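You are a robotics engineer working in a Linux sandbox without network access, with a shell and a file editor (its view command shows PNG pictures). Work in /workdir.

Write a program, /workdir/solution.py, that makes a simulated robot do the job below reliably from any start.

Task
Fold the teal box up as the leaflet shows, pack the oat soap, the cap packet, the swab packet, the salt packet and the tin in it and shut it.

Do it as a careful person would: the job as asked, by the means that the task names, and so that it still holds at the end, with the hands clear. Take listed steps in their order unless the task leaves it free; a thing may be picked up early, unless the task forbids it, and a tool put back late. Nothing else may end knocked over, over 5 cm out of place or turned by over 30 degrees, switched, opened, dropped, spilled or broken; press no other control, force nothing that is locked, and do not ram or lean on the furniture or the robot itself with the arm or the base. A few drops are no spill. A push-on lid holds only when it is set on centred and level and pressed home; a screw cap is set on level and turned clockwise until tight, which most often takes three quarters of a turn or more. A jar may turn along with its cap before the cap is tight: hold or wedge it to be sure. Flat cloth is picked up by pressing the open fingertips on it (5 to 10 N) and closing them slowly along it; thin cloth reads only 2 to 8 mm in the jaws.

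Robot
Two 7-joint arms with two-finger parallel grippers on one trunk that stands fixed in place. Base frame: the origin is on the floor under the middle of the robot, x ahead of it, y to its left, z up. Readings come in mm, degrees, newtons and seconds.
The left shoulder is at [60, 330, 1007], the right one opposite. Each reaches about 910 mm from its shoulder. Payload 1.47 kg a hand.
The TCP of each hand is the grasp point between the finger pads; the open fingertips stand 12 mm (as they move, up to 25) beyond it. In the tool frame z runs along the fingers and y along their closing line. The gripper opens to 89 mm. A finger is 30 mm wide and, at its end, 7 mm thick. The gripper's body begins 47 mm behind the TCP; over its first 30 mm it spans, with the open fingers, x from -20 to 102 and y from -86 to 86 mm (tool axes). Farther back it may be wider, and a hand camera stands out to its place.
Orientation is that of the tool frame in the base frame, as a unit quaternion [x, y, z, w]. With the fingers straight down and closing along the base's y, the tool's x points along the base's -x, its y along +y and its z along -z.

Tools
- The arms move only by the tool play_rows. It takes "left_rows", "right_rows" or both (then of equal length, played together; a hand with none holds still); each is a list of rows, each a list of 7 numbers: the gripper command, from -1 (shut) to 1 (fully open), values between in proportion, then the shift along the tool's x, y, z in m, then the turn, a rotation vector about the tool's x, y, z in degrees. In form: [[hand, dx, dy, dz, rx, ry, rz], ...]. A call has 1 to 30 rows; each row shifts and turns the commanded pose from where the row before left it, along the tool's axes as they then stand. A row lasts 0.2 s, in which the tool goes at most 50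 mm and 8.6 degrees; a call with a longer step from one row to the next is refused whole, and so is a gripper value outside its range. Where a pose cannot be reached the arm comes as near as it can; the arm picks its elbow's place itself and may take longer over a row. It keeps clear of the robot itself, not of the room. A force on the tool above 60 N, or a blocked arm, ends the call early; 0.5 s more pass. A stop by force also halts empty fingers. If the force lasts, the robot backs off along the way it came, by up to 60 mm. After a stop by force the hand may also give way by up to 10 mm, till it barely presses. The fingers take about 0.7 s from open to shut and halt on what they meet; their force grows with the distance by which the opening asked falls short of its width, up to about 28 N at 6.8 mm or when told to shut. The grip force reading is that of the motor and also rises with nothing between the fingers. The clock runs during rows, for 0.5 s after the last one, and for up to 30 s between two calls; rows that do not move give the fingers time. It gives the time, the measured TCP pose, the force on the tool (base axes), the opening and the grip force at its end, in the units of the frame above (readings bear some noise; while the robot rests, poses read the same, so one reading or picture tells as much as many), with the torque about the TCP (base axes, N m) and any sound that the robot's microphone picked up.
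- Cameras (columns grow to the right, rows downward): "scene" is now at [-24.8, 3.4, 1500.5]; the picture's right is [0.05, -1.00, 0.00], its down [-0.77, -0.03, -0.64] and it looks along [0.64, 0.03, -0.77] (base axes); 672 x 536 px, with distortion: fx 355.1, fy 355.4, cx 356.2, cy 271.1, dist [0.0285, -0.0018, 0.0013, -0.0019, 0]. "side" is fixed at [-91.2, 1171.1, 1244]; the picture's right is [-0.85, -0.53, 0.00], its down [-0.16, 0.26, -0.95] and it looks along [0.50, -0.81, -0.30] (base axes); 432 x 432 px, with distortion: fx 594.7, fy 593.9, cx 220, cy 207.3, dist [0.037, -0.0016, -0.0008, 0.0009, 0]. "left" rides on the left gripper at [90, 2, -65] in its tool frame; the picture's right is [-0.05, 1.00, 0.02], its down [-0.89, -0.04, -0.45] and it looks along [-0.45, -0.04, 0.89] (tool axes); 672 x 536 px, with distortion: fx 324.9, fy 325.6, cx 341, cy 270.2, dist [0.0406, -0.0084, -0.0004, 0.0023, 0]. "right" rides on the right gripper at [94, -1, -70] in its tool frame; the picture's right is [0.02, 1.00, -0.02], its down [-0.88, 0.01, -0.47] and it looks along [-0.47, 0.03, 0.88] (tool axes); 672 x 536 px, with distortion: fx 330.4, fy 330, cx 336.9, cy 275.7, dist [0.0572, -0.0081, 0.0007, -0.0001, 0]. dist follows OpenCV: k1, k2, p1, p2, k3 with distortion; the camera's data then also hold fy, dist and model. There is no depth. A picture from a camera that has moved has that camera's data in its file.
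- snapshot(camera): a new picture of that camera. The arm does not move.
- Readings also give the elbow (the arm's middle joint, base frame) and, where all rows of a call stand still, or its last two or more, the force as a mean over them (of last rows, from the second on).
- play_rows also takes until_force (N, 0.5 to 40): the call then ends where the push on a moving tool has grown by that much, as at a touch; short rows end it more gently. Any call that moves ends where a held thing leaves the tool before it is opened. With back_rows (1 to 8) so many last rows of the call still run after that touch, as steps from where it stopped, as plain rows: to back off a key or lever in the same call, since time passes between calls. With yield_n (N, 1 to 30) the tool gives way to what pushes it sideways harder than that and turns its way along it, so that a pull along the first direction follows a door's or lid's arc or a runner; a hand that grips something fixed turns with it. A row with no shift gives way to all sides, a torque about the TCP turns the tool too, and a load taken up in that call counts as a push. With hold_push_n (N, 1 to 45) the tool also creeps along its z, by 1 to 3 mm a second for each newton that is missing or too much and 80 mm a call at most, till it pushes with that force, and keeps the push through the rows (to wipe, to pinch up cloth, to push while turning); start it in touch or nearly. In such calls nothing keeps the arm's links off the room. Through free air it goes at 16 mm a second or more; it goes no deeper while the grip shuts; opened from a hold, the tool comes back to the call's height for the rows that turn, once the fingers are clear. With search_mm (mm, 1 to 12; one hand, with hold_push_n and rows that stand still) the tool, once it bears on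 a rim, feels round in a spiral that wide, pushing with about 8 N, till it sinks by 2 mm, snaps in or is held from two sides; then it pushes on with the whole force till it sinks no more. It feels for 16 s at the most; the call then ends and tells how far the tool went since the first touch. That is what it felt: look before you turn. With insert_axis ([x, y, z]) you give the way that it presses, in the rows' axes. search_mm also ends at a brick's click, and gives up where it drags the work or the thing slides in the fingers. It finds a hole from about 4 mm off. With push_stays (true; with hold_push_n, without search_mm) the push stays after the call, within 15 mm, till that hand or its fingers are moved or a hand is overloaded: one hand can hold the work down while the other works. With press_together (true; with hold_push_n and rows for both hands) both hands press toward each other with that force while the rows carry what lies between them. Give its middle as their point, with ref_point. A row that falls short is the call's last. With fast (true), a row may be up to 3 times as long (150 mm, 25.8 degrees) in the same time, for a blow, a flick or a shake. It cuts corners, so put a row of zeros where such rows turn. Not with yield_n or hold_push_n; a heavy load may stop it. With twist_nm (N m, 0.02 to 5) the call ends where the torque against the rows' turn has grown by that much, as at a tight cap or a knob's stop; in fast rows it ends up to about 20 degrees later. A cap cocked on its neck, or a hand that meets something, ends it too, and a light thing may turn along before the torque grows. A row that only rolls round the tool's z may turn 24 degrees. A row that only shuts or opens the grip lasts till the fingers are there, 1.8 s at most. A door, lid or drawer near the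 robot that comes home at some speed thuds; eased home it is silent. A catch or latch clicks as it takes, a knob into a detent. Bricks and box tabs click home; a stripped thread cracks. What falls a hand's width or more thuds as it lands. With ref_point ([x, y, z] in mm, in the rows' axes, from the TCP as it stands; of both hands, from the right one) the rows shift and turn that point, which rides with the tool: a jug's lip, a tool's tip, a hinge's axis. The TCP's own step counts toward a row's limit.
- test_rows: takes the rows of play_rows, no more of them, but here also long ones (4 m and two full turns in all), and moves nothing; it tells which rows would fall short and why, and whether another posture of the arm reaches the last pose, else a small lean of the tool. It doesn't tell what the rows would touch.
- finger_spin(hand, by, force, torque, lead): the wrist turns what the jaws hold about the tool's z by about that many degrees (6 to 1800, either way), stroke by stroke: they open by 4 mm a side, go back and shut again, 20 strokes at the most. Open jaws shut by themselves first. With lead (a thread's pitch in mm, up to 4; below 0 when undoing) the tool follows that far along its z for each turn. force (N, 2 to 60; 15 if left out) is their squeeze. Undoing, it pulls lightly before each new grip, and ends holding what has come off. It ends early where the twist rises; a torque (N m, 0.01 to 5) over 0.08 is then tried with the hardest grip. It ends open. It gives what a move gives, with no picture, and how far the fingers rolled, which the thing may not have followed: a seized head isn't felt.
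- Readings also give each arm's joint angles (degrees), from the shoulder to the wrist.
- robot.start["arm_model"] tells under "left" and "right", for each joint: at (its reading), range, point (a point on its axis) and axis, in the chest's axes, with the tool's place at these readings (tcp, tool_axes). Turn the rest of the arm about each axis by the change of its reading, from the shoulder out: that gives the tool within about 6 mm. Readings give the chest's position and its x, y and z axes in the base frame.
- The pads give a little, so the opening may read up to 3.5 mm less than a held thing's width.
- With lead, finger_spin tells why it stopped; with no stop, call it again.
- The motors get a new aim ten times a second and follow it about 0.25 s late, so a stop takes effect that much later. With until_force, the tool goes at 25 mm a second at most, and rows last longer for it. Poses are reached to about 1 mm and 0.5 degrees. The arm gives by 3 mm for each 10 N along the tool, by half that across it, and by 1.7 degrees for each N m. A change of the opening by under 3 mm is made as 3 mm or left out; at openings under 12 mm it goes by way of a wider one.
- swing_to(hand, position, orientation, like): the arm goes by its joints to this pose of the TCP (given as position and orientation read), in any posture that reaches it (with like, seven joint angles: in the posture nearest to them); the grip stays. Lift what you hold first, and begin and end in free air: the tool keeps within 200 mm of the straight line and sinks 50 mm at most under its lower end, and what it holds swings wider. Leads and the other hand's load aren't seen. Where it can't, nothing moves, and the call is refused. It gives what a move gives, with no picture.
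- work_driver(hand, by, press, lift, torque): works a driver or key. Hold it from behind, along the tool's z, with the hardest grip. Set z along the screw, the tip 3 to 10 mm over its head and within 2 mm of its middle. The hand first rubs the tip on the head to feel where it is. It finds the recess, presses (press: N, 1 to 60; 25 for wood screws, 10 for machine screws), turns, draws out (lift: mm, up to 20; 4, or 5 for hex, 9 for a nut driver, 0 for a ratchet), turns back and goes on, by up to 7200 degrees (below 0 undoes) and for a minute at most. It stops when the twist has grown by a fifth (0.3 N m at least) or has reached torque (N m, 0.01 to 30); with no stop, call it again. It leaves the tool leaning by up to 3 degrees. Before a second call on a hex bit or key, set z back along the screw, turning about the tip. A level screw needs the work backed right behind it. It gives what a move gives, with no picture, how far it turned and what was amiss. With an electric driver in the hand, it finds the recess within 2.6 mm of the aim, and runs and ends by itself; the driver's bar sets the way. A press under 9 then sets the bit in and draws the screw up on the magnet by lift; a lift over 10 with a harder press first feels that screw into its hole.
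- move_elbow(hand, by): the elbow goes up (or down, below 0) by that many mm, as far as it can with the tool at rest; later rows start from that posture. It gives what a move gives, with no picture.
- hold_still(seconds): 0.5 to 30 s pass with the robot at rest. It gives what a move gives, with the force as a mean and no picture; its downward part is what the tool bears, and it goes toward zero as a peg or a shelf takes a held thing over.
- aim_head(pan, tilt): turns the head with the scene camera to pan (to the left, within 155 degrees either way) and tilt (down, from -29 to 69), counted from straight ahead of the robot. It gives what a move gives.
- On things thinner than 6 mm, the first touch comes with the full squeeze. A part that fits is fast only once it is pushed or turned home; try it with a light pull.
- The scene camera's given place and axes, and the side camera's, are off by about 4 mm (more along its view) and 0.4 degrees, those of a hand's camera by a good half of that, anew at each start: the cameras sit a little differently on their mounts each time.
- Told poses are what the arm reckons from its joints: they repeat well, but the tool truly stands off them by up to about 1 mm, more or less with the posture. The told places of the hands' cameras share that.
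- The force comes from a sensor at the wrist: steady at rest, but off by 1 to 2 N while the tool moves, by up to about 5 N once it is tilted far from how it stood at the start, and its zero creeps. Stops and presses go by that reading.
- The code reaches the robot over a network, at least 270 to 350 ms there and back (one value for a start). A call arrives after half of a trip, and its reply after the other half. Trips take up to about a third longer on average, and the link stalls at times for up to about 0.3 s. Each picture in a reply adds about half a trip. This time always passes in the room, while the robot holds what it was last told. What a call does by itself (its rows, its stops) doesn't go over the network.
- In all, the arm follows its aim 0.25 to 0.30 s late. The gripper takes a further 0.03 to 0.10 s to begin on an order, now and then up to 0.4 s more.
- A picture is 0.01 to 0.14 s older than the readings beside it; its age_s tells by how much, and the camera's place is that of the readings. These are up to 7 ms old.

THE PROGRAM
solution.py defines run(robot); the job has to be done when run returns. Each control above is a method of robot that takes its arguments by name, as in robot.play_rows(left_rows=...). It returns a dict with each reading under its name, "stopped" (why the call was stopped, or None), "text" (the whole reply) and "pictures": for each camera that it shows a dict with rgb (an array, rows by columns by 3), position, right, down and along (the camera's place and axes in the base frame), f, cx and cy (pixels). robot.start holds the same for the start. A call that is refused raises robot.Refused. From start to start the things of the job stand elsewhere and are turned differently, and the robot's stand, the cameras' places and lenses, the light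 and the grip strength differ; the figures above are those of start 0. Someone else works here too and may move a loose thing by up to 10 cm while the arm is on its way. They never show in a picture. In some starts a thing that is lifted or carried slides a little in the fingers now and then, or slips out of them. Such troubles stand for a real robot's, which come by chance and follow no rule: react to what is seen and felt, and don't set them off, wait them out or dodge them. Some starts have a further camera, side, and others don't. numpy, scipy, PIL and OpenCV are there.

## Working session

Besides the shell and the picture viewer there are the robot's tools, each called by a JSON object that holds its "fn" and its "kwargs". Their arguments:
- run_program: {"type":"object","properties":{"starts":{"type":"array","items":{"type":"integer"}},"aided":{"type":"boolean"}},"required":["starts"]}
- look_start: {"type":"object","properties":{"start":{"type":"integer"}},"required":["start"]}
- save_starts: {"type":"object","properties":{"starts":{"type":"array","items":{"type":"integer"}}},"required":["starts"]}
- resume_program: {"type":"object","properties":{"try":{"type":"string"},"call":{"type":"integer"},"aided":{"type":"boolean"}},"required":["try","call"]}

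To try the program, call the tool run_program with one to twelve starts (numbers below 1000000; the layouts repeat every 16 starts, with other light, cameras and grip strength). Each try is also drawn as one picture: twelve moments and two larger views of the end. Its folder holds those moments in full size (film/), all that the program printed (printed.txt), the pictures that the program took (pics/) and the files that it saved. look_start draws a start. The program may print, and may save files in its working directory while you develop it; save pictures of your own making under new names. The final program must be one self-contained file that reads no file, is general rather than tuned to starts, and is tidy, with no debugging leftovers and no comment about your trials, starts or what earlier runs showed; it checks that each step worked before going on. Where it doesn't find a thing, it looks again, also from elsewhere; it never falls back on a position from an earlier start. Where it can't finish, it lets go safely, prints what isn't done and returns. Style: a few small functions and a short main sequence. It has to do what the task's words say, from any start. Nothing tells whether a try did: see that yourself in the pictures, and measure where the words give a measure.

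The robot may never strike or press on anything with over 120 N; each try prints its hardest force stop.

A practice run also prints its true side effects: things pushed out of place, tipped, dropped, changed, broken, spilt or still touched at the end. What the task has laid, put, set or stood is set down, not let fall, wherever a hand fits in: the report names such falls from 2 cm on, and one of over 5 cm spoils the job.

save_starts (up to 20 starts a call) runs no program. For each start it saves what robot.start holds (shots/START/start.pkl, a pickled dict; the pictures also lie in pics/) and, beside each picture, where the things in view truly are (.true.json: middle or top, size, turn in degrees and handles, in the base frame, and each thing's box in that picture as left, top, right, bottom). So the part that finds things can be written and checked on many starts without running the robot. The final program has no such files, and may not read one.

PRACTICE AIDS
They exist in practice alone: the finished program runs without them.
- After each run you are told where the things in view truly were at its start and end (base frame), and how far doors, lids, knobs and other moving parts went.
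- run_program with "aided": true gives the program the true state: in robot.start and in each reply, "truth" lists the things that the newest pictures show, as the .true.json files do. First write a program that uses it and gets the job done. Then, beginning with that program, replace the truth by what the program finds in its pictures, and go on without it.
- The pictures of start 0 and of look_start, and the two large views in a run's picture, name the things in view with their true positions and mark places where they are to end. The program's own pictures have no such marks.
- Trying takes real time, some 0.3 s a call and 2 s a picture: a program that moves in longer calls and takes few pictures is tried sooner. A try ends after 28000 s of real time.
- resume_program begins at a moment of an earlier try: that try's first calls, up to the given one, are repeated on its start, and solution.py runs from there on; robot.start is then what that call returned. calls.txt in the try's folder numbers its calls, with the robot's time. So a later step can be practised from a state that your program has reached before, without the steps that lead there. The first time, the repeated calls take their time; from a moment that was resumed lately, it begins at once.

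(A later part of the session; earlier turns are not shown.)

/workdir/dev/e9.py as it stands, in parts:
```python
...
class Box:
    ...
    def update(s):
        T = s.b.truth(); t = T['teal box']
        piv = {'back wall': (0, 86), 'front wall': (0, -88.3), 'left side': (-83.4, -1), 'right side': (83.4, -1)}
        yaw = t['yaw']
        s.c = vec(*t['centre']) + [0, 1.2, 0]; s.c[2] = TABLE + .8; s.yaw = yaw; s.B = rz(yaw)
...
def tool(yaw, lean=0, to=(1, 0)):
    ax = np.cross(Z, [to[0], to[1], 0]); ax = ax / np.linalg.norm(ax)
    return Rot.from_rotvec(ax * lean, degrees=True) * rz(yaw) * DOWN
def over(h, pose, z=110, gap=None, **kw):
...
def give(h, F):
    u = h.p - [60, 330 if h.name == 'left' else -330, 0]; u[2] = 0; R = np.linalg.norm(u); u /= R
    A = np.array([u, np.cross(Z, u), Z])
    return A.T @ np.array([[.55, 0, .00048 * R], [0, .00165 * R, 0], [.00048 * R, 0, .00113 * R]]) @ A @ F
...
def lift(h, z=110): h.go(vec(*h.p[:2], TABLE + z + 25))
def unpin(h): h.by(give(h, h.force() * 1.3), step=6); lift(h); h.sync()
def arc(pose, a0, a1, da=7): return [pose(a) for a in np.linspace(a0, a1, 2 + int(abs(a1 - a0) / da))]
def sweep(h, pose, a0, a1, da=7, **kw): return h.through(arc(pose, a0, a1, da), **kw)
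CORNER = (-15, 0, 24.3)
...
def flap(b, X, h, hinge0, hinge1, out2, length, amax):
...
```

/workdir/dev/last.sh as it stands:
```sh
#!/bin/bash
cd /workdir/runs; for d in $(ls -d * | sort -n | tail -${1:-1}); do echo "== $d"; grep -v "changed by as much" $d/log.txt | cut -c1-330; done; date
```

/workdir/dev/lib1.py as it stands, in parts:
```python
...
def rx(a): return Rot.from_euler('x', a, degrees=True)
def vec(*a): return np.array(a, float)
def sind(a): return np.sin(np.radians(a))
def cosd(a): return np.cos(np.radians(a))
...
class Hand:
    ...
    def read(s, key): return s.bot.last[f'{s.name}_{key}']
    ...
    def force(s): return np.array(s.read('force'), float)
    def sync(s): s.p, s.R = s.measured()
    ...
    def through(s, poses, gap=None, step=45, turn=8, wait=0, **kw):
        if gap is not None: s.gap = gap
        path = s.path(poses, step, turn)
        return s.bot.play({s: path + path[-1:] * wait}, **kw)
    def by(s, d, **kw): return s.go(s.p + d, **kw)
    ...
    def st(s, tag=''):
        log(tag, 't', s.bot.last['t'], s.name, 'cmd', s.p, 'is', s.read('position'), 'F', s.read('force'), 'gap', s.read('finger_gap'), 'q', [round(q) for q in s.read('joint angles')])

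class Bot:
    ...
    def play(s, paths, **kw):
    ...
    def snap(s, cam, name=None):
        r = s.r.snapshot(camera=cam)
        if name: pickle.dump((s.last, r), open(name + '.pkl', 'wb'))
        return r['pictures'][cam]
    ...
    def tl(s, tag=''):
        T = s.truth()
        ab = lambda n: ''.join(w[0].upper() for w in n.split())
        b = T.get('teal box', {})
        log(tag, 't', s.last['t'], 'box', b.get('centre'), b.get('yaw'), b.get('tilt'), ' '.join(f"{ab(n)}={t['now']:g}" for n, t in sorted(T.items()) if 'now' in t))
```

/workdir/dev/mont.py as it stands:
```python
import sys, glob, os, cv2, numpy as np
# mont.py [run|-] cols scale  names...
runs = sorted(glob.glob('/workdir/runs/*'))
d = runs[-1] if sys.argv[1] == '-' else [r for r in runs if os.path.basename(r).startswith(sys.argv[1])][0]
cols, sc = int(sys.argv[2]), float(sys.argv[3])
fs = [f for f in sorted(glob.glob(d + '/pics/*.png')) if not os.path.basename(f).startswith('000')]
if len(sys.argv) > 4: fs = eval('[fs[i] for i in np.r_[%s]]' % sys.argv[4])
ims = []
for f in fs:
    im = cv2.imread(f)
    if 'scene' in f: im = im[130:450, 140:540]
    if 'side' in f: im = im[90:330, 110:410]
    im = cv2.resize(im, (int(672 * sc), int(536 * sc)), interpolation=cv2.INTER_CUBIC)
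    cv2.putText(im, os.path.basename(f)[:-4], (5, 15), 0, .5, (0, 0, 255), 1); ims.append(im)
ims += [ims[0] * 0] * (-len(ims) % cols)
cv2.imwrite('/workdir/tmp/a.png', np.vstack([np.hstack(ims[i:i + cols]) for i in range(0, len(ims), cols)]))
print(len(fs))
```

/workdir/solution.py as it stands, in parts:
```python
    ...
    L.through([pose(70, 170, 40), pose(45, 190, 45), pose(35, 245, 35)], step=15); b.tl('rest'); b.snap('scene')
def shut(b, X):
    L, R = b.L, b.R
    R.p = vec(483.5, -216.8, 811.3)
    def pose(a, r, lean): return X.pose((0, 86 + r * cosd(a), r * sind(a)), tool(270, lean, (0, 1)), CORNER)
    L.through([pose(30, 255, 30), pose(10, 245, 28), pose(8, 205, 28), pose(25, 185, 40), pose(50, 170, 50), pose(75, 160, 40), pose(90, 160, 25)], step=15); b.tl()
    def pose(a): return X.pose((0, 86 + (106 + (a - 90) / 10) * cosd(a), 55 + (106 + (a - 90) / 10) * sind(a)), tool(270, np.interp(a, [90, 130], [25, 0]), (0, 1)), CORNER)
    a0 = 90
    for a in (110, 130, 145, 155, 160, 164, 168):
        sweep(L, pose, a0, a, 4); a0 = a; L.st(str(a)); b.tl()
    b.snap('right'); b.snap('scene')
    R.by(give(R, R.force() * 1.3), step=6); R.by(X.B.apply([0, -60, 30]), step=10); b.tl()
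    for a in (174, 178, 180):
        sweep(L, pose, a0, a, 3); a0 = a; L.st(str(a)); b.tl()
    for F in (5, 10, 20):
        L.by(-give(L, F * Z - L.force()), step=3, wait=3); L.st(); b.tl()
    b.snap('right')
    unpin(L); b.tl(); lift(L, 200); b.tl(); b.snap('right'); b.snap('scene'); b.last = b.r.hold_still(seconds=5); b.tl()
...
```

View /workdir/tmp/a.png

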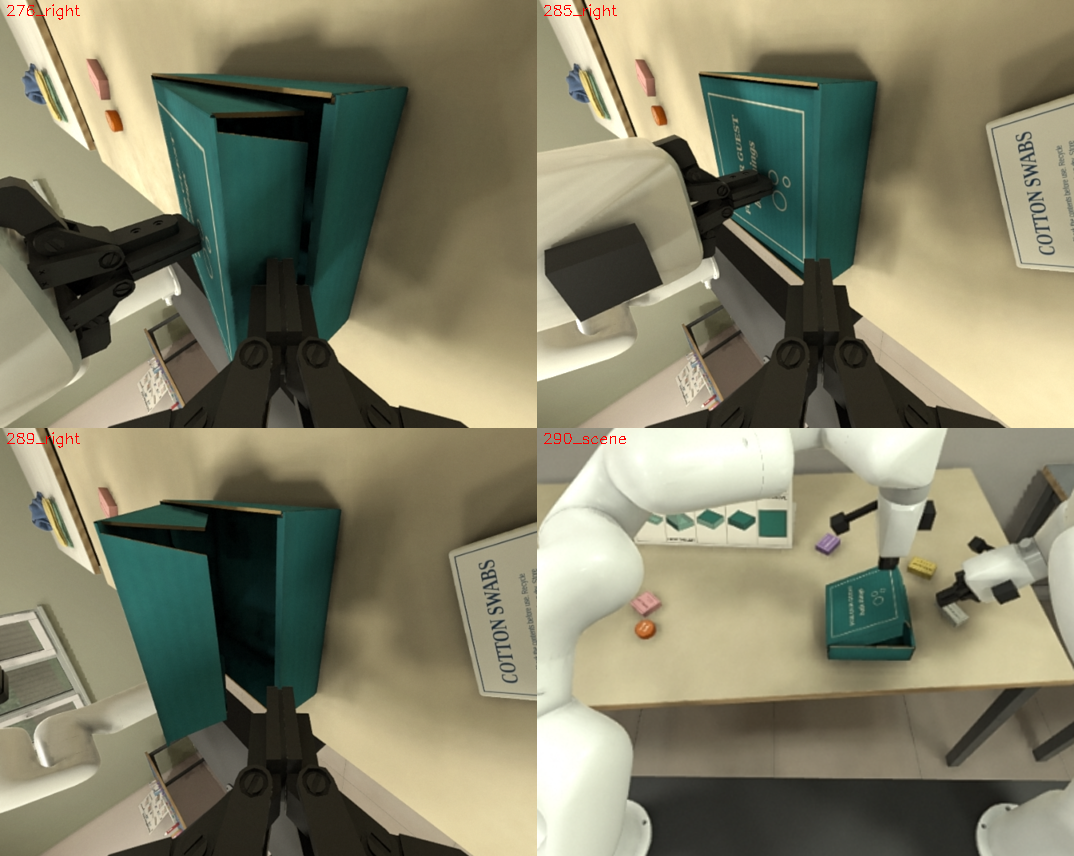

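```bash
cd /workdir && sed -n '226,232p' runs/053_start12/calls.txt; cat runs/047_start12/log.txt | sed 's/ gap .*//' | cut -c1-200 | tail -22;  sed -n '172,190p' runs/047_start12/calls.txt; cp dev/x2.py dev/back053.py
cat > dev/x2.py <<'EOF'
def hold(b, X):
    L, R = b.L, b.R
    for i in range(4): b.last = b.r.hold_still(seconds=30)
    b.tl(); L.sync()
    L.by(vec(0, 0, 80), step=4); b.tl('slowly released')
    def lid(a, s, depth): return vec(0, 86, 54) + rx(a).apply([0, s, depth])
    def pose(a): return X.pose(lid(a, 160, -1), tool(270), CORNER)
    L.through([pose(142)]); sweep(L, pose, 142, 152, 4); b.tl()
    def poke(a, s): return X.pose(lid(a, s, 28), tool(180, 60, (0, -1)))
    def pose(a): return X.pose(lid(a, 120, -1), tool(270), CORNER)
    sweep(L, pose, 148, 157, 4); b.tl(); L.st(); X.update()
    R.through([poke(157, 190), poke(157, 162)], step=8); b.tl(); R.st()
    b.play({L: arc(pose, 157, 166, 3), R: arc(lambda a: poke(a, 162), 157, 166, 3)}); b.tl(); L.st(); R.st()
    R.by(X.B.apply([0, -90, 30]), step=10); b.tl()
    sweep(L, pose, 166, 180, 3); b.tl()
    L.by(X.B.apply([0, -44, 0]), step=10); b.tl()
    for F in (10, 25, 35):
        L.by(-give(L, F * Z - L.force()), step=3, wait=3); L.st(); b.tl()
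    L.by(vec(0, 0, 110), step=5); b.tl('slowly released')
STAGES = (hold,)
EOF
cat dev/lib1.py dev/e9.py dev/x2.py > solution.py
```

```text
226 563.5 s play_rows
227 565.3 s play_rows
228 567.2 s play_rows
229 567.5 s snapshot
230 569.1 s play_rows
231 570.5 s play_rows
232 571.9 s play_rows
70 t 496.1 left cmd [486.4 111.6 915.2] is [486.9, 112.9, 919.1] F [0.6, 3.3, 5.8]
 t 496.1 box [488.0, -120.0, 747.0] 0.0 0 BW=-0 IW=88.4 LBE=88.4 LLW=97.5 LS=89.3 L=62.4 LF=97.1 RLW=96.2 WT=90.8
let go t 500.4 box [488.0, -120.0, 747.0] 0.0 0 BW=-0 IW=88.4 LBE=88.4 LLW=97.5 LS=89.3 L=17.5 LF=96.5 RLW=96.1 WT=90.8
(5, 205, 28) t 504.1 left cmd [488.  197.1 779.3] is [487.2, 196.2, 780.8] F [0.1, 0.0, -0.2]
 t 504.1 box [488.0, -120.0, 747.0] 0.0 0 BW=-0 IW=88.4 LBE=88.4 LLW=97.5 LS=89.3 L=17.5 LF=96.5 RLW=96.1 WT=90.8
(22, 180, 40) t 506.8 left cmd [488.  162.2 823.4] is [487.1, 162.6, 823.8] F [0.3, 0.6, -0.2]
 t 506.8 box [488.0, -120.0, 747.0] 0.0 0 BW=1 IW=88.4 LBE=88.4 LLW=97.5 LS=89.3 L=33.9 LF=96.5 RLW=96.1 WT=90.8
(40, 150, 55) t 508.8 left cmd [488.  111.6 845.1] is [487.6, 112.5, 845.0] F [0.3, 0.0, -0.7]
 t 508.8 box [488.0, -120.0, 747.0] 0.0 0 BW=6.7 IW=88.4 LBE=88.4 LLW=97.5 LS=89.3 L=49.1 LF=96.5 RLW=96.1 WT=90.8
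(55, 110, 60) t 510.6 left cmd [488.   59.8 836.3] is [487.0, 59.9, 837.1] F [0.6, 1.2, -0.3]
 t 510.6 box [488.0, -120.0, 747.0] 0.0 0 BW=9.3 IW=88.4 LBE=88.4 LLW=97.4 LS=89.3 L=73.7 LF=96.5 RLW=96.1 WT=90.8
(80, 100, 60) t 512.5 left cmd [488.   14.1 844.6] is [487.6, 15.0, 846.0] F [0.0, 2.2, 0.6]
 t 512.5 box [488.0, -120.0, 747.0] 0.0 0 BW=21.1 IW=88.4 LBE=129 LLW=101.3 LS=89.3 L=90.7 LF=96.4 RLW=100.5 WT=90.8
(108, 100, 50) t 514.4 left cmd [488.  -34.4 846.2] is [486.6, -33.8, 847.2] F [-0.1, 1.3, 0.2]
 t 514.4 box [488.0, -120.0, 747.0] 0.0 0 BW=39.9 IW=88.4 LBE=162.2 LLW=106.9 LS=89.3 L=103.8 LF=96.4 RLW=105.9 WT=90.8
(80, 100, 60) t 516.3 left cmd [488.   14.1 844.6] is [487.5, 14.4, 845.4] F [-0.2, 0.7, -0.2]
 t 516.3 box [488.0, -120.0, 747.0] 0.0 0 BW=21.6 IW=88.4 LBE=119.4 LLW=106 LS=89.3 L=90.5 LF=96.4 RLW=105.2 WT=90.8
(40, 110, 60) t 519.1 left cmd [488.   81.  816.9] is [487.7, 80.7, 817.7] F [0.5, 0.3, -0.7]
 t 519.1 box [488.0, -120.0, 747.0] 0.0 0 BW=13.2 IW=88.4 LBE=92.1 LLW=97.5 LS=89.3 L=49.1 LF=96.4 RLW=96.2 WT=90.8
(30, 250, 30) t 521.0 left cmd [488.  209.8 885.5] is [487.8, 209.4, 886.7] F [0.5, 0.2, -0.1]
 t 521.0 box [488.0, -120.0, 747.0] 0.0 0 BW=12.2 IW=88.4 LBE=92.1 LLW=97.5 LS=89.3 L=46.4 LF=96.4 RLW=96.2 WT=90.8
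=== done back 522.4
172 430.7 s play_rows
173 432.0 s play_rows
174 433.3 s play_rows
175 437.4 s play_rows
176 439.9 s play_rows
177 440.9 s play_rows
178 447.9 s play_rows
179 451.4 s play_rows
180 454.3 s play_rows
181 455.7 s play_rows
182 457.6 s play_rows
183 459.0 s play_rows
184 461.7 s play_rows
185 466.0 s play_rows
186 473.0 s play_rows
187 475.5 s play_rows
188 478.7 s play_rows
189 480.2 s play_rows
190 483.1 s play_rows
```

{"fn": "resume_program", "kwargs": {"try": "053_start12", "call": 227, "aided": true}}

```text
start 12: the program ran to its end; ended at 723 s after 17 calls; force stops 0; side effects: guest box lid is still touched; picture: runs/054_start12/film.png
truly, at the start (base frame, mm): teal box middle [436.0, -2.0, 747.0], turned 2.0 degrees; oat soap middle [665.0, -271.0, 756.0], turned 60.0 degrees; teal box inside top [436.0, -1.0, 748.0], turned 2.0 degrees; cap packet middle [547.0, 392.0, 755.0], turned 48.0 degrees; swab packet middle [532.0, -316.0, 755.0], turned 29.0 degrees; salt packet middle [751.0, -38.0, 755.0], turned 144.0 degrees; tin middle [474.0, 375.0, 755.0], turned 161.0 degrees; teal box inner wall middle [440.0, -175.0, 747.0], turned to -0.0 degrees (shut 90.0, open 0.0); teal box right front ear middle [549.0, -113.0, 747.0], turned to -0.0 degrees (shut 90.0, open 0.0); teal box wall top middle [440.0, -146.0, 747.0], turned to -0.0 degrees (shut 90.0, open 0.0); teal box front wall middle [439.0, -116.0, 747.0], turned to -0.0 degrees (shut 90.0, open 0.0); teal box lid middle [430.0, 222.0, 747.0], turned to 0.0 degrees (shut 90.0, open 0.0); teal box back wall middle [433.0, 112.0, 747.0], turned to -0.0 degrees (shut 90.0, open 0.0); teal box left lid wing middle [328.0, 224.0, 747.0], turned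 to 0.0 degrees (shut 90.0, open 0.0); teal box right lid wing middle [531.0, 229.0, 747.0], turned to 0.0 degrees (shut 90.0, open 0.0); teal box right side middle [546.0, 1.0, 747.0], turned to -0.0 degrees (shut 90.0, open 0.0)
truly, at the end (base frame, mm): teal box middle [481.0, -109.0, 747.0], turned -1.0 degrees; oat soap middle [665.0, -271.0, 756.0], turned 60.0 degrees; cap packet middle [547.0, 392.0, 755.0], turned 48.0 degrees; swab packet middle [532.0, -316.0, 755.0], turned 29.0 degrees; salt packet middle [751.0, -38.0, 755.0], turned 144.0 degrees; tin middle [474.0, 375.0, 755.0], turned 161.0 degrees; teal box lid flap middle [480.0, -175.0, 856.0], turned to 96.0 degrees (shut 90.0, open 0.0); teal box lid middle [481.0, -92.0, 839.0], turned to 67.1 degrees (shut 90.0, open 0.0); teal box wall top middle [480.0, -195.0, 801.0], turned to 91.3 degrees (shut 90.0, open 0.0); teal box left lid wing middle [403.0, -105.0, 822.0], turned to 95.7 degrees (shut 90.0, open 0.0); teal box inner wall middle [480.0, -192.0, 774.0], turned to 87.9 degrees (shut 90.0, open 0.0); teal box right lid wing middle [559.0, -106.0, 822.0], turned to 95.9 degrees (shut 90.0, open 0.0); teal box front wall middle [480.0, -197.0, 774.0], turned to 89.5 degrees (shut 90.0, open 0.0); teal box left side middle [397.0, -109.0, 774.0], turned to 89.4 degrees (shut 90.0, open 0.0); teal box right side middle [565.0, -110.0, 774.0], turned to 89.4 degrees (shut 90.0, open 0.0); teal box back wall middle [482.0, -20.0, 774.0], turned to 85.5 degrees (shut 90.0, open 0.0)
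truly, parts that move: teal box inner wall turns from 90 (shut) to 0 (open) degrees: -0 at the start, -0 to 88 on the way, 87.9 at the end; teal box right front ear turns from 90 (shut) to 0 (open) degrees: -0 at the start, -0 to 89.6 on the way, 89.6 at the end; teal box wall top turns from 90 (shut) to 0 (open) degrees: -0 at the start, -0 to 91.4 on the way, 91.3 at the end; teal box front wall turns from 90 (shut) to 0 (open) degrees: -0 at the start, -0 to 89.6 on the way, 89.5 at the end; teal box lid turns from 90 (shut) to 0 (open) degrees: 0 at the start, -0.9 to 92.8 on the way, 67.1 at the end; teal box back wall turns from 90 (shut) to 0 (open) degrees: -0 at the start, -0 to 90.4 on the way, 85.5 at the end; teal box left lid wing turns from 90 (shut) to 0 (open) degrees: 0 at the start, 0 to 95.7 on the way, 95.7 at the end; teal box right lid wing turns from 90 (shut) to 0 (open) degrees: 0 at the start, 0 to 96.1 on the way, 95.9 at the end
```

```bash
cd /workdir && dev/last.sh | sed 's/ gap .*//; s/FW=89.5 //; s/[LR]S=89.3 //g'
```

```text
== 054_start12
 t 688.5 box [488.0, -119.0, 747.0] 0.0 0 IW=87.9 LLW=95.7 LS=89.4 L=92.1 LF=96 RLW=96 RS=89.4 WT=91.3
slowly released t 693.4 box [488.0, -119.0, 747.0] 0.0 0 IW=87.9 LLW=95.7 LS=89.4 L=65.5 LF=95.9 RFE=89.6 RLW=96 WT=91.3
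 t 696.4 box [488.0, -119.0, 747.0] 0.0 0 IW=87.9 LLW=95.7 LS=89.4 L=67.7 LF=95.9 RFE=89.6 RLW=96 WT=91.3
 t 698.1 box [488.0, -119.0, 747.0] 0.0 0 IW=87.9 LLW=95.7 LS=89.4 L=72.2 LF=95.9 RFE=89.6 RLW=95.9 WT=91.3
 t 698.1 left cmd [ 488.  -126.9  873.1] is [487.6, -126.8, 871.8] F [-0.2, -0.5, 0.3]
 t 700.7 box [488.0, -119.0, 747.0] 0.0 0 IW=87.9 LLW=95.7 LS=89.4 L=72.2 LF=96 RFE=89.6 RLW=95.9 WT=91.3
 t 700.7 right cmd [ 488.  -212.9  850.7] is [488.0, -213.0, 851.4] F [0.2, -0.1, -0.1]
 t 702.6 box [488.0, -117.0, 747.0] 0.0 0 IW=87.9 LLW=95.7 LS=89.4 L=80.1 LF=96.3 RFE=89.6 RLW=95.9 WT=91.3
 t 702.6 left cmd [ 488.  -133.   855.3] is [487.6, -133.0, 853.9] F [-0.2, -0.3, 0.3]
 t 702.6 right cmd [ 488.  -216.8  825.2] is [487.9, -216.9, 825.4] F [0.4, -0.2, 0.1]
 t 705.5 box [488.0, -117.0, 747.0] 0.0 0 IW=87.9 LLW=95.7 LS=89.4 L=80 LF=96.2 RLW=95.9 RS=89.4 WT=91.3
 t 707.6 box [488.0, -117.0, 747.0] 0.0 0 IW=87.9 LLW=95.7 L=92.8 LF=95.9 RFE=89.6 RLW=95.9 RS=89.4 WT=91.3
 t 710.3 box [488.0, -117.0, 747.0] 0.0 0 IW=87.9 LLW=95.7 L=90.6 LF=95.9 RFE=89.6 RLW=95.9 RS=89.4 WT=91.3
 t 712.3 left cmd [ 485.8 -178.8  819.1] is [486.6, -179.3, 820.8] F [0.4, -1.3, 2.5]
 t 712.3 box [487.0, -117.0, 747.0] 0.0 0 IW=87.9 LLW=95.7 LS=89.4 L=92.3 LF=95.9 RFE=89.6 RLW=95.9 WT=91.3
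 t 715.0 left cmd [ 481.2 -174.2  802.6] is [486.1, -178.9, 820.3] F [3.2, -2.7, 20.5]
 t 715.0 box [487.0, -117.0, 747.0] 0.0 0 IW=87.9 LLW=95.7 LS=89.4 L=92.4 LF=96.2 RFE=89.6 RLW=95.9 WT=91.3
 t 717.2 left cmd [ 480.3 -171.9  793.1] is [485.8, -179.3, 820.2] F [2.3, -2.8, 31.1]
 t 717.2 box [487.0, -117.0, 747.0] 0.0 0 IW=87.9 LLW=95.7 LS=89.4 L=91.9 LF=97.5 RFE=89.6 RLW=95.9 WT=91.3
slowly released t 722.7 box [481.0, -109.0, 747.0] -1.0 0 IW=87.9 LLW=95.7 LS=89.4 L=67.1 LF=96 RFE=89.6 RLW=95.9 WT=91.3
=== done hold 722.7
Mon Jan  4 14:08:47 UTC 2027
```

```bash
cd /workdir && cat runs/046_start12/log.txt | sed 's/ gap .*//' | cut -c1-200 | tail -16; tail -22 runs/046_start12/solution.py
```

```text
    b = Bot(robot); X = Box(b)
    for f in STAGES:
        f(b, X); log('=== done', f.__name__, b.last['t'])
def wings(b, X):
    L, R = b.L, b.R
    over(L, X.pose((0, 480, 110), tool(270))); over(L, X.pose((0, 480, 110), tool(0))); L.st(); R.st()
    flap(b, X, L, (-80.3, 240), (-80.3, 281), (-1, 0), 46.2, 170)
    unpin(R); over(R, X.pose((0, -45, 110), tool(90)))
    def pose(a): return X.pose(vec(0, 306.8 + 32 * cosd(a), 1.5 + 32 * sind(a)), tool(270), CORNER)
    over(L, pose(60)); sweep(L, pose, 60, 190, 8, wait=20); L.st(); b.tl()
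    sweep(L, pose, 190, 70, 12); lift(L); b.tl(); X.update()
def back(b, X):
    L, R = b.L, b.R
    pin(R, X, 0, -45, tool(90, 20, (0, -1))); X.update()
    prise(b, X, L, (0, 140.1), (0, 1), 167.7, 62)
    def pose(a, r, lean): return X.pose((0, 86 + r * cosd(a), r * sind(a)), tool(270, lean, (0, 1)), CORNER)
    way = [(4.5, 238, 25), (5, 205, 28), (22, 180, 40), (40, 150, 55), (55, 110, 60), (80, 100, 60), (108, 100, 50), (80, 100, 60), (40, 110, 60), (30, 250, 30)]
    L.through([pose(*way[0])], step=8)
    for a, c in zip(way, way[1:]):
        L.through([pose(*f) for f in np.linspace(a, c, 6)[1:]]); L.st(str(c)); b.tl()
    lift(L, 230); b.snap('scene'); b.snap('left')
STAGES = (wings, back)
```

```bash
cd /workdir && for r in 044 045 046; do echo == $r; ls runs/${r}_start12; cat runs/${r}_start12/log.txt | sed 's/ gap .*//; s/FW=89.5 //; s/[LR]S=89.3 //g' | cut -c1-170 | tail -12; done; sed -n '/^TABLE/,$p' runs/045_start12/solution.py; sed -n '178,192p' runs/045_start12/calls.txt
```

```text
== 044
calls.txt
film
film.png
log.txt
pics
printed.txt
solution.py
max t 379.8 left cmd [423.7 198.  779.1] is [424.9, 197.8, 778.9] F [0.3, 0.0, -0.2]
 t 379.8 box [487.0, -84.0, 747.0] 0.0 0 BW=-0 LBE=88.6 LLW=0.5 LS=89.4 L=0 LF=0.1 RBE=89.4 RLW=96.2 RS=89.4
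rest t 384.0 box [487.0, -84.0, 747.0] 0.0 0 BW=-0 LBE=88.6 LLW=0.5 LS=89.4 L=0 LF=0.1 RBE=89.4 RLW=96.2 RS=89.4
  engage [ 1.1  1.  -1.2] [1.5 5.7 4.1]
  engage [ 1.1  1.  -1.2] [ 0.3 11.4  4.2]
70 t 400.9 left cmd [486.8 253.7 812.1] is [488.2, 255.2, 814.8] F [-1.4, 4.6, 7.0]
 t 400.9 box [488.0, -85.0, 747.0] 0.0 0 BW=-0 LBE=88.6 LLW=0.5 LS=89.4 L=0 LF=68.4 RBE=89.4 RLW=96.2 RS=89.4
let go t 404.2 box [487.0, -85.0, 747.0] 0.0 0 BW=-0 LBE=88.6 LLW=0.5 LS=89.4 L=0 LF=33.4 RBE=89.4 RLW=96.2 RS=89.4
max t 415.8 left cmd [487.  205.5 776.9] is [489.2, 208.0, 781.2] F [0.1, 8.4, 5.9]
 t 415.8 box [488.0, -85.0, 747.0] 0.0 0 BW=-0 LBE=88.6 LLW=0.5 LS=89.4 L=0 LF=163.7 RBE=89.4 RLW=96.2 RS=89.4
rest t 420.0 box [488.0, -85.0, 747.0] 0.0 0 BW=-0 LBE=88.6 LLW=0.5 LS=89.4 L=0 LF=96.2 RBE=89.4 RLW=96.2 RS=89.4
=== done wings 423.8
== 045
calls.txt
film
film.png
log.txt
pics
printed.txt
solution.py
 t 514.2 box [487.0, -86.0, 747.0] 0.0 0 IW=88.4 LFE=89.6 L=13.2 RFE=89.6 RLW=96.1 WT=90.8
(80, 100, 60) t 516.1 left cmd [487.   48.9 844.6] is [484.1, 48.4, 856.5] F [0.1, 0.4, -0.5]
 t 516.1 box [487.0, -86.0, 747.0] 0.0 0 BW=-0 IW=88.4 LBE=88.6 LFE=89.6 RFE=89.6 WT=90.8
(108, 100, 50) t 518.0 left cmd [487.    0.4 846.2] is [483.6, -0.6, 858.7] F [0.3, 0.4, -0.7]
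 t 518.0 box [487.0, -86.0, 747.0] 0.0 0 IW=88.4 LBE=88.6 LFE=89.6 RBE=89.3 RFE=89.6 WT=90.8
(80, 100, 60) t 519.8 left cmd [487.   48.9 844.6] is [483.8, 48.3, 857.3] F [0.2, 0.2, -0.6]
 t 519.8 box [487.0, -86.0, 747.0] 0.0 0 BW=-0 IW=88.4 LBE=88.6 LFE=89.6 RFE=89.6 WT=90.8
(40, 110, 60) t 521.7 left cmd [487.  115.8 816.9] is [484.5, 115.7, 830.2] F [0.0, -0.1, -0.4]
 t 521.7 box [487.0, -86.0, 747.0] 0.0 0 IW=88.4 LFE=89.6 L=0 RFE=89.6 RLW=96.1 WT=90.8
(30, 250, 30) t 524.4 left cmd [487.  244.6 885.5] is [486.2, 243.0, 899.6] F [0.3, -0.1, -0.1]
 t 524.4 box [487.0, -86.0, 747.0] 0.0 0 IW=88.4 LFE=89.6 LF=77.2 RBE=89.3 RFE=89.6 WT=90.8
=== done back 525.8
== 046
calls.txt
film
film.png
log.txt
printed.txt
solution.py
TABLE = 746.2
def run(robot):
    b = Bot(robot); X = Box(b)
    for f in STAGES:
        f(b, X); log('=== done', f.__name__, b.last['t'])
def wings(b, X):
    L, R = b.L, b.R
    flap(b, X, L, (-80.3, 240), (-80.3, 281), (-1, 0), 46.2, 170)
    unpin(R); over(R, X.pose((0, -45, 110), tool(90)))
    def pose(a): return X.pose(vec(0, 306.8 + 32 * cosd(a), 1.5 + 32 * sind(a)), tool(270), CORNER)
    over(L, pose(60)); sweep(L, pose, 60, 190, 8, wait=20); L.st(); b.tl()
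    sweep(L, pose, 190, 70, 12); lift(L); b.tl(); X.update()
def back(b, X):
    L, R = b.L, b.R
    pin(R, X, 0, -45, tool(90, 20, (0, -1))); X.update()
    prise(b, X, L, (0, 140.1), (0, 1), 167.7, 50)
    def pose(a, r, lean): return X.pose((0, 86 + r * cosd(a), r * sind(a)), tool(270, lean, (0, 1)), CORNER)
    way = [(7, 235, 25), (8, 200, 28), (22, 180, 40), (40, 150, 55), (55, 110, 60), (80, 100, 60), (108, 100, 50), (80, 100, 60), (40, 110, 60), (30, 250, 30)]
    L.through([pose(*way[0])], step=8)
    for a, c in zip(way, way[1:]):
        L.through([pose(*f) for f in np.linspace(a, c, 6)[1:]]); L.st(str(c)); b.tl()
    lift(L, 230); b.snap('scene'); b.snap('left')
STAGES = (wings, back)
178 435.4 s play_rows
179 436.8 s play_rows
180 438.1 s play_rows
181 439.4 s play_rows
182 443.5 s play_rows
183 445.1 s play_rows
184 446.2 s play_rows
185 447.3 s play_rows
186 448.4 s play_rows
187 449.5 s play_rows
188 452.2 s play_rows
189 453.3 s play_rows
190 454.4 s play_rows
191 462.1 s play_rows
192 463.9 s play_rows
```

```bash
cd /workdir && grep " 404.2" runs/044_start12/calls.txt
python3 - <<'EOF'
s=open('dev/back053.py').read()
back=s[s.index('def back'):s.index('def shut')].replace("; b.snap('scene')","")
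open('dev/x2.py','w').write('''def wings(b, X):
    L, R = b.L, b.R
    Rt = tool(270)
    def pose(a): return X.pose(vec(0, 306.8 + 46.2 * cosd(a), 46.2 * sind(a) - 14), Rt, CORNER)
    sweep(L, pose, 22, 94, 8, wait=5, step=12); b.tl()
    sweep(L, pose, 94, 40, 12); lift(L); b.tl('rest')
    over(L, X.pose((0, 480, 110), tool(270))); over(L, X.pose((0, 480, 110), tool(0)))
    flap(b, X, L, (-80.3, 240), (-80.3, 271), (-1, 0), 46.2, 170)
    over(L, X.pose((0, 480, 110), tool(0))); over(L, X.pose((0, 480, 110), tool(270)))
    unpin(R); over(R, X.pose((0, -100, 130), tool(90))); X.update()
'''+back+'''
def lid(a, s, depth, bw=90): return vec(0, 86, 0) + rx(bw).apply([0, 54, 0]) + rx(a).apply([0, s, depth])
def shut(b, X):
    L, R = b.L, b.R
    def pose(a, r, lean): return X.pose((0, 86 + r * cosd(a), r * sind(a)), tool(270, lean, (0, 1)), CORNER)
    L.through([pose(30, 255, 30), pose(10, 245, 28), pose(8, 205, 28), pose(25, 185, 40), pose(50, 170, 50), pose(75, 160, 40), pose(90, 160, 25)], step=15); b.tl()
    def pose(a): return X.pose(lid(a, 106 + (a - 90) / 10, -1), tool(270, 25, (0, 1)), CORNER)
    sweep(L, pose, 90, 128, 4); b.tl()
    R.by(give(R, R.force() * 1.3), step=6); R.through([X.pose((0, -180, 130), tool(180, 45, (0, -1))), X.pose((0, -180, 170), tool(90, 8, (0, -1)))]); b.tl()
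    sweep(L, pose, 128, 150, 4); b.tl(); X.update()
def tuck(b, X):
    L, R = b.L, b.R
    def poke(a, f, bw=90): return X.pose(lid(a, 166.7 + 32 * cosd(f) + sind(f), 32 * sind(f) - cosd(f), bw), tool(90, 8, (0, -1)), CORNER)
    R.through([poke(150, 20)]); sweep(R, lambda f: poke(150, f), 20, 76, 10); b.tl(); R.st()
    b.snap('scene')
    Rt = tool(270, 5, (0, 1))
    L.through([X.pose((0, 30, 125), tool(270, 25, (0, 1)), CORNER), X.pose((0, 108, 100), Rt, CORNER), X.pose((0, 108, 44), Rt, CORNER)], step=20); b.tl()
    L.through([X.pose((0, 89, 44), Rt, CORNER)], step=5); b.tl(); L.st()
    way = [(150, 76, 90), (152, 90, 88), (156, 100, 88), (162, 100, 88), (167, 98, 88)]
    for a, c in zip(way, way[1:]):
        R.through([poke(*f) for f in np.linspace(a, c, 5)[1:]]); R.st(str(c)); b.tl()
    b.snap('scene'); b.snap('left')
    def pose(a): return X.pose(lid(a, 100, -1), tool(270, 10, (0, 1)), CORNER)
    L.through([X.pose((0, 98, 44), Rt, CORNER), X.pose((0, 98, 95), Rt, CORNER), pose(158)], step=20); b.tl()
    sweep(L, pose, 158, 167, 3); b.tl(); L.st()
    R.by(X.B.apply([0, -60, 10]), step=10); b.tl()
    def pose(a): return X.pose(lid(a, 100 + (a - 167) / 3, -1), tool(270, np.interp(a, [167, 178], [10, 0]), (0, 1)), CORNER)
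    a0 = 167
    for a in (174, 178, 182):
        sweep(L, pose, a0, a, 3); a0 = a; L.st(str(a)); b.tl()
    L.by(-give(L, 5 * Z - L.force()), step=3, wait=15); L.st(); b.tl()
    L.by(vec(0, 0, 30), step=4); b.tl(); lift(L, 200); b.tl(); b.snap('right'); b.snap('scene'); b.last = b.r.hold_still(seconds=20); b.tl()
STAGES = (wings, back, shut, tuck)
''')
EOF
cat dev/lib1.py dev/e9.py dev/x2.py > solution.py
```

```text
163 404.2 s play_rows
```

{"fn": "resume_program", "kwargs": {"try": "044_start12", "call": 163, "aided": true}}

```text
start 12: the program crashed; ended at 565 s after 66 calls; force stops 0; side effects: guest box lid is still touched; picture: runs/055_start12/film.png
truly, at the start (base frame, mm): teal box middle [436.0, -2.0, 747.0], turned 2.0 degrees; oat soap middle [665.0, -271.0, 756.0], turned 60.0 degrees; teal box inside top [436.0, -1.0, 748.0], turned 2.0 degrees; cap packet middle [547.0, 392.0, 755.0], turned 48.0 degrees; swab packet middle [532.0, -316.0, 755.0], turned 29.0 degrees; salt packet middle [751.0, -38.0, 755.0], turned 144.0 degrees; tin middle [474.0, 375.0, 755.0], turned 161.0 degrees; teal box inner wall middle [440.0, -175.0, 747.0], turned to -0.0 degrees (shut 90.0, open 0.0); teal box right front ear middle [549.0, -113.0, 747.0], turned to -0.0 degrees (shut 90.0, open 0.0); teal box wall top middle [440.0, -146.0, 747.0], turned to -0.0 degrees (shut 90.0, open 0.0); teal box front wall middle [439.0, -116.0, 747.0], turned to -0.0 degrees (shut 90.0, open 0.0); teal box lid middle [430.0, 222.0, 747.0], turned to 0.0 degrees (shut 90.0, open 0.0); teal box back wall middle [433.0, 112.0, 747.0], turned to -0.0 degrees (shut 90.0, open 0.0); teal box left lid wing middle [328.0, 224.0, 747.0], turned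 to 0.0 degrees (shut 90.0, open 0.0); teal box right lid wing middle [531.0, 229.0, 747.0], turned to 0.0 degrees (shut 90.0, open 0.0); teal box right side middle [546.0, 1.0, 747.0], turned to -0.0 degrees (shut 90.0, open 0.0)
truly, at the end (base frame, mm): teal box middle [496.0, -352.0, 747.0], turned 5.0 degrees; oat soap middle [665.0, -271.0, 756.0], turned 60.0 degrees; teal box inside top [496.0, -350.0, 748.0], turned 5.0 degrees; cap packet middle [547.0, 392.0, 755.0], turned 48.0 degrees; swab packet middle [540.0, -453.0, 755.0], turned 5.0 degrees; salt packet middle [751.0, -38.0, 755.0], turned 144.0 degrees; tin middle [474.0, 375.0, 755.0], turned 161.0 degrees; teal box lid middle [487.0, -248.0, 879.0], turned to 29.3 degrees (shut 90.0, open 0.0); teal box wall top middle [504.0, -436.0, 801.0], turned to 93.5 degrees (shut 90.0, open 0.0); teal box lid flap middle [489.0, -273.0, 975.0], turned to 50.9 degrees (shut 90.0, open 0.0); teal box inner wall middle [504.0, -433.0, 774.0], turned to 85.7 degrees (shut 90.0, open 0.0); teal box front wall middle [504.0, -439.0, 774.0], turned to 89.5 degrees (shut 90.0, open 0.0); teal box right lid wing middle [566.0, -263.0, 881.0], turned to 96.1 degrees (shut 90.0, open 0.0); teal box left lid wing middle [411.0, -277.0, 881.0], turned to 95.5 degrees (shut 90.0, open 0.0); teal box right side middle [580.0, -344.0, 774.0], turned to 89.5 degrees (shut 90.0, open 0.0); teal box left side middle [413.0, -359.0, 774.0], turned to 89.5 degrees (shut 90.0, open 0.0)
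truly, parts that move: teal box inner wall turns from 90 (shut) to 0 (open) degrees: -0 at the start, -0 to 88.4 on the way, 85.7 at the end; teal box right front ear turns from 90 (shut) to 0 (open) degrees: -0 at the start, -0 to 90.8 on the way, 89.6 at the end; teal box wall top turns from 90 (shut) to 0 (open) degrees: -0 at the start, -0 to 93.7 on the way, 93.5 at the end; teal box front wall turns from 90 (shut) to 0 (open) degrees: -0 at the start, -0 to 90.4 on the way, 89.5 at the end; teal box lid turns from 90 (shut) to 0 (open) degrees: 0 at the start, -1.4 to 52.1 on the way, 29.3 at the end; teal box back wall turns from 90 (shut) to 0 (open) degrees: -0 at the start, -0 to 90.4 on the way, 65 at the end; teal box left lid wing turns from 90 (shut) to 0 (open) degrees: 0 at the start, 0 to 167.3 on the way, 95.5 at the end; teal box right lid wing turns from 90 (shut) to 0 (open) degrees: 0 at the start, 0 to 164.8 on the way, 96.1 at the end
Traceback (most recent call last):
  File "solution.py", line 252, in run
    f(b, X); log('=== done', f.__name__, b.last['t'])
    ~^^^^^^
  File "solution.py", line 316, in tuck
    L.by(vec(0, 0, 30), step=4); b.tl(); lift(L, 200); b.tl(); b.snap('right'); b.snap('scene'); b.last = b.r.hold_still(seconds=20); b.tl()
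                                         ~~~~^^^^^^^^
  File "solution.py", line 142, in lift
    def lift(h, z=110): h.go(vec(*h.p[:2], TABLE + z + 25))
                        ~~~~^^^^^^^^^^^^^^^^^^^^^^^^^^^^^^^
  File "solution.py", line 61, in go
    return s.through([(p, R)], gap, step, turn, wait, **kw)
           ~~~~~~~~~^^^^^^^^^^^^^^^^^^^^^^^^^^^^^^^^^^^^^^^
  File "solution.py", line 65, in through
    return s.bot.play({s: path + path[-1:] * wait}, **kw)
           ~~~~~~~~~~^^^^^^^^^^^^^^^^^^^^^^^^^^^^^^^^^^^^
  File "solution.py", line 97, in play
    raise RuntimeError('stopped')
RuntimeError: stopped
```

```bash
cd /workdir && dev/last.sh | sed 's/ gap .*//; s/FW=89.5 //; s/[LR]S=89.3 //g; s/[LR]FE=89.6 //g' | cut -c1-150 && python3 dev/mont.py - 3 0.7
```

```text
== 055_start12
 t 408.5 box [488.0, -85.0, 747.0] 0.0 0 BW=-0 LBE=88.6 LLW=0.5 LS=89.4 L=0 LF=97 RBE=89.4 RLW=96.2 RS=89.4
rest t 412.1 box [488.0, -85.0, 747.0] 0.0 0 BW=-0 LBE=88.6 LLW=0.5 LS=89.4 L=0 LF=50.6 RBE=89.4 RLW=96.2 RS=89.4
  engage [-1.5  1.1 -0.9] [ 0.1 -0.2 -0.3]
  engage [-0.9  0.8 -1.3] [-11.8  -2.    7.6]
70 t 429.3 left cmd [376.5 155.9 812.9] is [375.1, 157.1, 813.2] F [-2.6, 0.3, 2.0]
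 t 429.3 box [488.0, -85.0, 747.0] 0.0 0 BW=-0 LBE=88.6 LLW=68.5 LS=89.4 L=0 LF=50.6 RBE=89.4 RLW=96.2 RS=89.4
let go t 431.8 box [488.0, -85.0, 747.0] 0.0 0 BW=-0 LBE=88.6 LLW=33.6 LS=89.4 L=0 LF=50.6 RBE=89.4 RLW=96.2 RS=89.4
max t 443.2 left cmd [424.7 187.2 779.1] is [424.6, 188.0, 779.7] F [0.9, 0.1, 2.0]
 t 443.2 box [488.0, -85.0, 747.0] 0.0 0 BW=-0 LBE=88.6 LLW=167.3 LS=89.4 L=0 LF=50.6 RBE=89.4 RLW=96.2 RS=89.3
rest t 447.4 box [488.0, -85.0, 747.0] 0.0 0 BW=-0 LBE=88.6 LLW=98.3 LS=89.4 L=0 LF=50.6 RBE=89.3 RLW=96.2 RS=89.3
=== done wings 459.4
 t 466.6 right cmd [ 483.3 -181.9  810. ] is [486.2, -180.8, 820.2] F [-1.5, 1.0, 21.1]
 t 469.9 left cmd [411.8 142.1 787.1] is [411.1, 142.3, 787.0] F [0.3, 0.2, -0.1]
 t 469.9 box [488.0, -84.0, 747.0] 0.0 0 IW=87.2 LLW=98.3 LS=89.4 L=0.1 LF=50.6 WT=92.1
shut t 471.4 left cmd [411.8 142.1 787.1] is [411.0, 142.5, 787.3] F [0.7, -0.1, -0.2]
 t 471.4 box [488.0, -84.0, 747.0] 0.0 0 IW=87.1 LLW=95.7 LS=89.4 L=-0 LF=50.6 WT=92.1
20 t 473.5 left cmd [411.8 120.  832.2] is [410.6, 122.4, 831.8] F [1.2, 1.7, -0.3]
 t 473.5 box [488.0, -84.0, 750.0] 0.0 2 FW=90.4 IW=87.1 LFE=90.8 LLW=95.6 LS=89.5 L=7.9 LF=50.6 RFE=90.8 WT=92.2
50 t 475.9 left cmd [411.8  61.8 879.2] is [410.3, 63.6, 879.8] F [0.3, 1.4, -0.1]
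 t 475.9 box [488.0, -84.0, 748.0] 0.0 1 IW=86.1 LBE=88.6 LLW=95.2 L=3.7 LF=50.6 WT=93.4
70 t 478.0 left cmd [411.8  13.  891.2] is [410.9, 14.5, 891.9] F [0.2, 1.2, 0.1]
 t 478.0 box [488.0, -85.0, 747.0] 0.0 0 IW=86 LBE=88.6 LLW=95.6 L=2.8 LF=50.6 WT=93.4
 t 484.0 box [488.0, -85.0, 747.0] 0.0 0 IW=85.7 LBE=88.6 LLW=95.5 L=-0.2 LF=50.6 WT=93.5
open t 485.5 box [488.0, -85.0, 747.0] 0.0 0 IW=85.7 LBE=88.6 LLW=95.5 L=-1.4 LF=50.6 WT=93.5
 t 486.8 box [488.0, -85.0, 747.0] 0.0 0 IW=85.7 LLW=95.5 LS=89.5 L=-1.4 RS=89.5 WT=93.5
 t 489.7 box [488.0, -85.0, 747.0] 0.0 0 IW=85.7 LS=89.5 L=-1.4 LF=50.6 RS=89.5 WT=93.5
(6, 205, 28) t 491.9 left cmd [488.  231.7 782.8] is [486.8, 231.7, 782.2] F [0.3, 0.0, -0.2]
 t 491.9 box [488.0, -85.0, 747.0] 0.0 0 IW=85.7 LS=89.5 L=-1.4 LF=50.6 RLW=96.2 WT=93.5
(25, 185, 40) t 494.2 left cmd [488.  198.  834.2] is [487.2, 198.7, 834.3] F [0.4, 0.1, -0.5]
 t 494.2 box [488.0, -85.0, 747.0] 0.0 0 IW=85.7 LLW=95.5 L=-0.4 LF=50.5 RLW=96.2 WT=93.6
(50, 170, 50) t 496.5 left cmd [488.  140.7 881.4] is [487.1, 141.7, 881.3] F [0.3, 0.7, -0.7]
 t 496.5 box [488.0, -85.0, 747.0] 0.0 0 FW=89.6 IW=85.7 LLW=95.5 L=3.1 LF=50.5 RLW=96.2 WT=93.6
(75, 160, 40) t 498.8 left cmd [488.   71.7 910.5] is [486.4, 72.5, 910.4] F [0.2, 0.4, 0.1]
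 t 498.8 box [488.0, -85.0, 747.0] 0.0 0 IW=85.7 LLW=95.5 L=7.3 LF=50.5 RLW=96.1 WT=93.6
(97, 160, 20) t 501.1 left cmd [488.    6.1 923.5] is [486.7, 7.1, 923.4] F [-0.1, 0.5, 0.0]
 t 501.1 box [488.0, -85.0, 747.0] 0.0 0 IW=85.7 LLW=95.5 L=9.3 LF=50.5 RLW=96.1 WT=93.6
 t 505.2 box [488.0, -85.0, 747.0] 0.0 0 IW=85.7 LLW=95.5 L=9.3 LF=50.5 RLW=96.1 WT=93.6
rest t 509.5 box [488.0, -85.0, 747.0] 0.0 0 IW=85.7 LS=89.5 L=-0.9 LF=50.5 RS=89.5 WT=93.6
=== done back 509.5
 t 516.2 box [488.0, -85.0, 747.0] 0.0 0 IW=85.7 LLW=95.5 L=5 LF=50.5 RLW=96.1 WT=93.7
 t 519.3 box [488.0, -85.0, 747.0] 0.0 0 IW=85.7 LLW=95.5 L=36.5 LF=50.5 RLW=96.1 WT=93.7
 t 525.0 box [487.0, -89.0, 747.0] 0.0 0 BW=90.4 LBE=90 LLW=95.5 LS=89.5 L=34.7 LF=50.5 RBE=90 RLW=96.1 RS=89.5
 t 527.5 box [493.0, -232.0, 747.0] 3.0 0 BW=55.1 IW=85.7 LBE=88.8 LLW=95.5 L=20.6 LF=50.4 RBE=89.6 RLW=96.1 WT=93.5
=== done shut 527.5
 t 531.0 box [493.0, -232.0, 747.0] 3.0 0 BW=54.7 IW=85.7 LLW=95.5 L=21 LF=50.4 RLW=96.1 WT=93.5
 t 531.0 right cmd [ 498.2 -330.2  884. ] is [497.7, -329.7, 885.2] F [0.3, -0.1, 0.1]
 t 535.1 box [498.0, -334.0, 747.0] 5.0 0 BW=48.9 IW=85.7 LBE=88.6 LLW=95.5 LS=89.5 L=19.3 RLW=96.1 RS=89.5 WT=93.5
 t 536.8 box [498.0, -334.0, 747.0] 5.0 0 BW=53.7 IW=85.7 LLW=95.5 LS=89.5 L=19.3 RBE=89.4 RLW=96.1 RS=89.5 WT=93.5
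 t 536.8 left cmd [ 487.4 -124.9  813.9] is [486.0, -123.9, 813.4] F [0.1, 0.0, -0.4]
(152, 90, 88) t 538.5 right cmd [ 497.9 -324.1  873.4] is [497.8, -324.0, 874.9] F [0.2, -0.6, -0.2]
 t 538.5 box [498.0, -334.0, 747.0] 5.0 0 BW=53.7 IW=85.7 LBE=88.6 LLW=95.5 LS=89.5 L=19.3 RBE=89.4 RLW=96.1 RS=89.5 WT=93.5
(156, 100, 88) t 540.1 right cmd [ 497.8 -322.   859.9] is [498.0, -321.7, 861.3] F [0.4, -0.2, -0.1]
 t 540.1 box [498.0, -334.0, 747.0] 5.0 0 BW=53.7 IW=85.7 LBE=88.6 LS=89.5 L=19.3 RBE=89.4 RLW=96.1 RS=89.5 WT=93.5
(162, 100, 88) t 541.9 right cmd [ 497.9 -325.   842.9] is [497.9, -325.4, 843.9] F [0.2, -0.3, 0.0]
 t 541.9 box [498.0, -334.0, 747.0] 5.0 0 BW=53.7 IW=85.7 LBE=88.6 LS=89.5 L=19.3 RBE=89.4 RS=89.5 WT=93.5
(167, 98, 88) t 543.5 right cmd [ 498.1 -327.2  828.7] is [498.0, -327.1, 830.1] F [0.3, -0.2, 0.0]
 t 543.5 box [498.0, -334.0, 747.0] 5.0 0 BW=53.7 IW=85.7 LBE=88.6 LS=89.5 L=19.3 RBE=89.4 RS=89.5 WT=93.5
 t 547.4 box [496.0, -351.0, 747.0] 5.0 0 BW=48.9 IW=85.7 LBE=88.5 LLW=95.5 LS=89.5 L=52.1 LF=51 RBE=89.3 RLW=96.1 RS=89.5 WT=93.5
 t 549.3 box [496.0, -351.0, 747.0] 5.0 0 BW=66.1 IW=85.7 LBE=88.5 LLW=95.5 LS=89.5 L=33.2 RBE=89.3 RLW=96.1 RS=89.5 WT=93.5
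 t 549.3 left cmd [ 492.6 -223.   845.8] is [490.7, -222.2, 845.7] F [-0.1, -0.1, -0.2]
 t 551.5 box [496.0, -351.0, 747.0] 5.0 0 BW=66.4 IW=85.7 LBE=88.5 LLW=95.5 L=32.7 RBE=89.3 RLW=96.1 RS=89.5 WT=93.5
174 t 553.4 left cmd [ 493. -230.  836.] is [490.9, -228.5, 835.5] F [0.1, -0.1, -0.2]
 t 553.4 box [496.0, -351.0, 747.0] 5.0 0 BW=72.4 IW=85.7 LBE=88.7 LLW=95.5 L=32.8 RBE=89.3 RLW=96.1 RS=89.5 WT=93.5
178 t 554.8 left cmd [ 493.1 -233.4  829.9] is [491.3, -232.4, 830.2] F [0.0, -0.3, -0.1]
 t 554.8 box [496.0, -351.0, 747.0] 5.0 0 BW=75.6 IW=85.7 LBE=88.9 LS=89.5 L=33.4 RBE=89.3 RLW=96.1 RS=89.5 WT=93.5
182 t 556.3 left cmd [ 493.2 -234.8  822.6] is [491.3, -234.5, 822.8] F [-0.2, -0.3, 0.2]
 t 556.3 box [496.0, -351.0, 747.0] 5.0 0 BW=76.8 IW=85.7 LBE=88.9 LS=89.5 L=34 RBE=89.3 RLW=96.1 RS=89.5 WT=93.5
 t 560.7 left cmd [ 491.9 -233.8  818.8] is [490.0, -233.2, 818.9] F [0.1, 0.0, 0.0]
 t 560.7 box [496.0, -351.0, 747.0] 5.0 0 BW=76.9 IW=85.7 LBE=89 LS=89.5 L=33.8 RBE=89.3 RLW=96.1 RS=89.5 WT=93.5
 t 563.1 box [496.0, -351.0, 747.0] 5.0 0 BW=74.3 IW=85.7 LBE=88.8 LLW=95.5 L=32.9 RBE=89.3 RLW=96.1 RS=89.5 WT=93.5
   !! left hand out of reach, approached as far as the arm can: row 2 (row 2: the arm is stretched; short by 21.0 mm and 0.0 degrees)
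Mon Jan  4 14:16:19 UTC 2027
3
```

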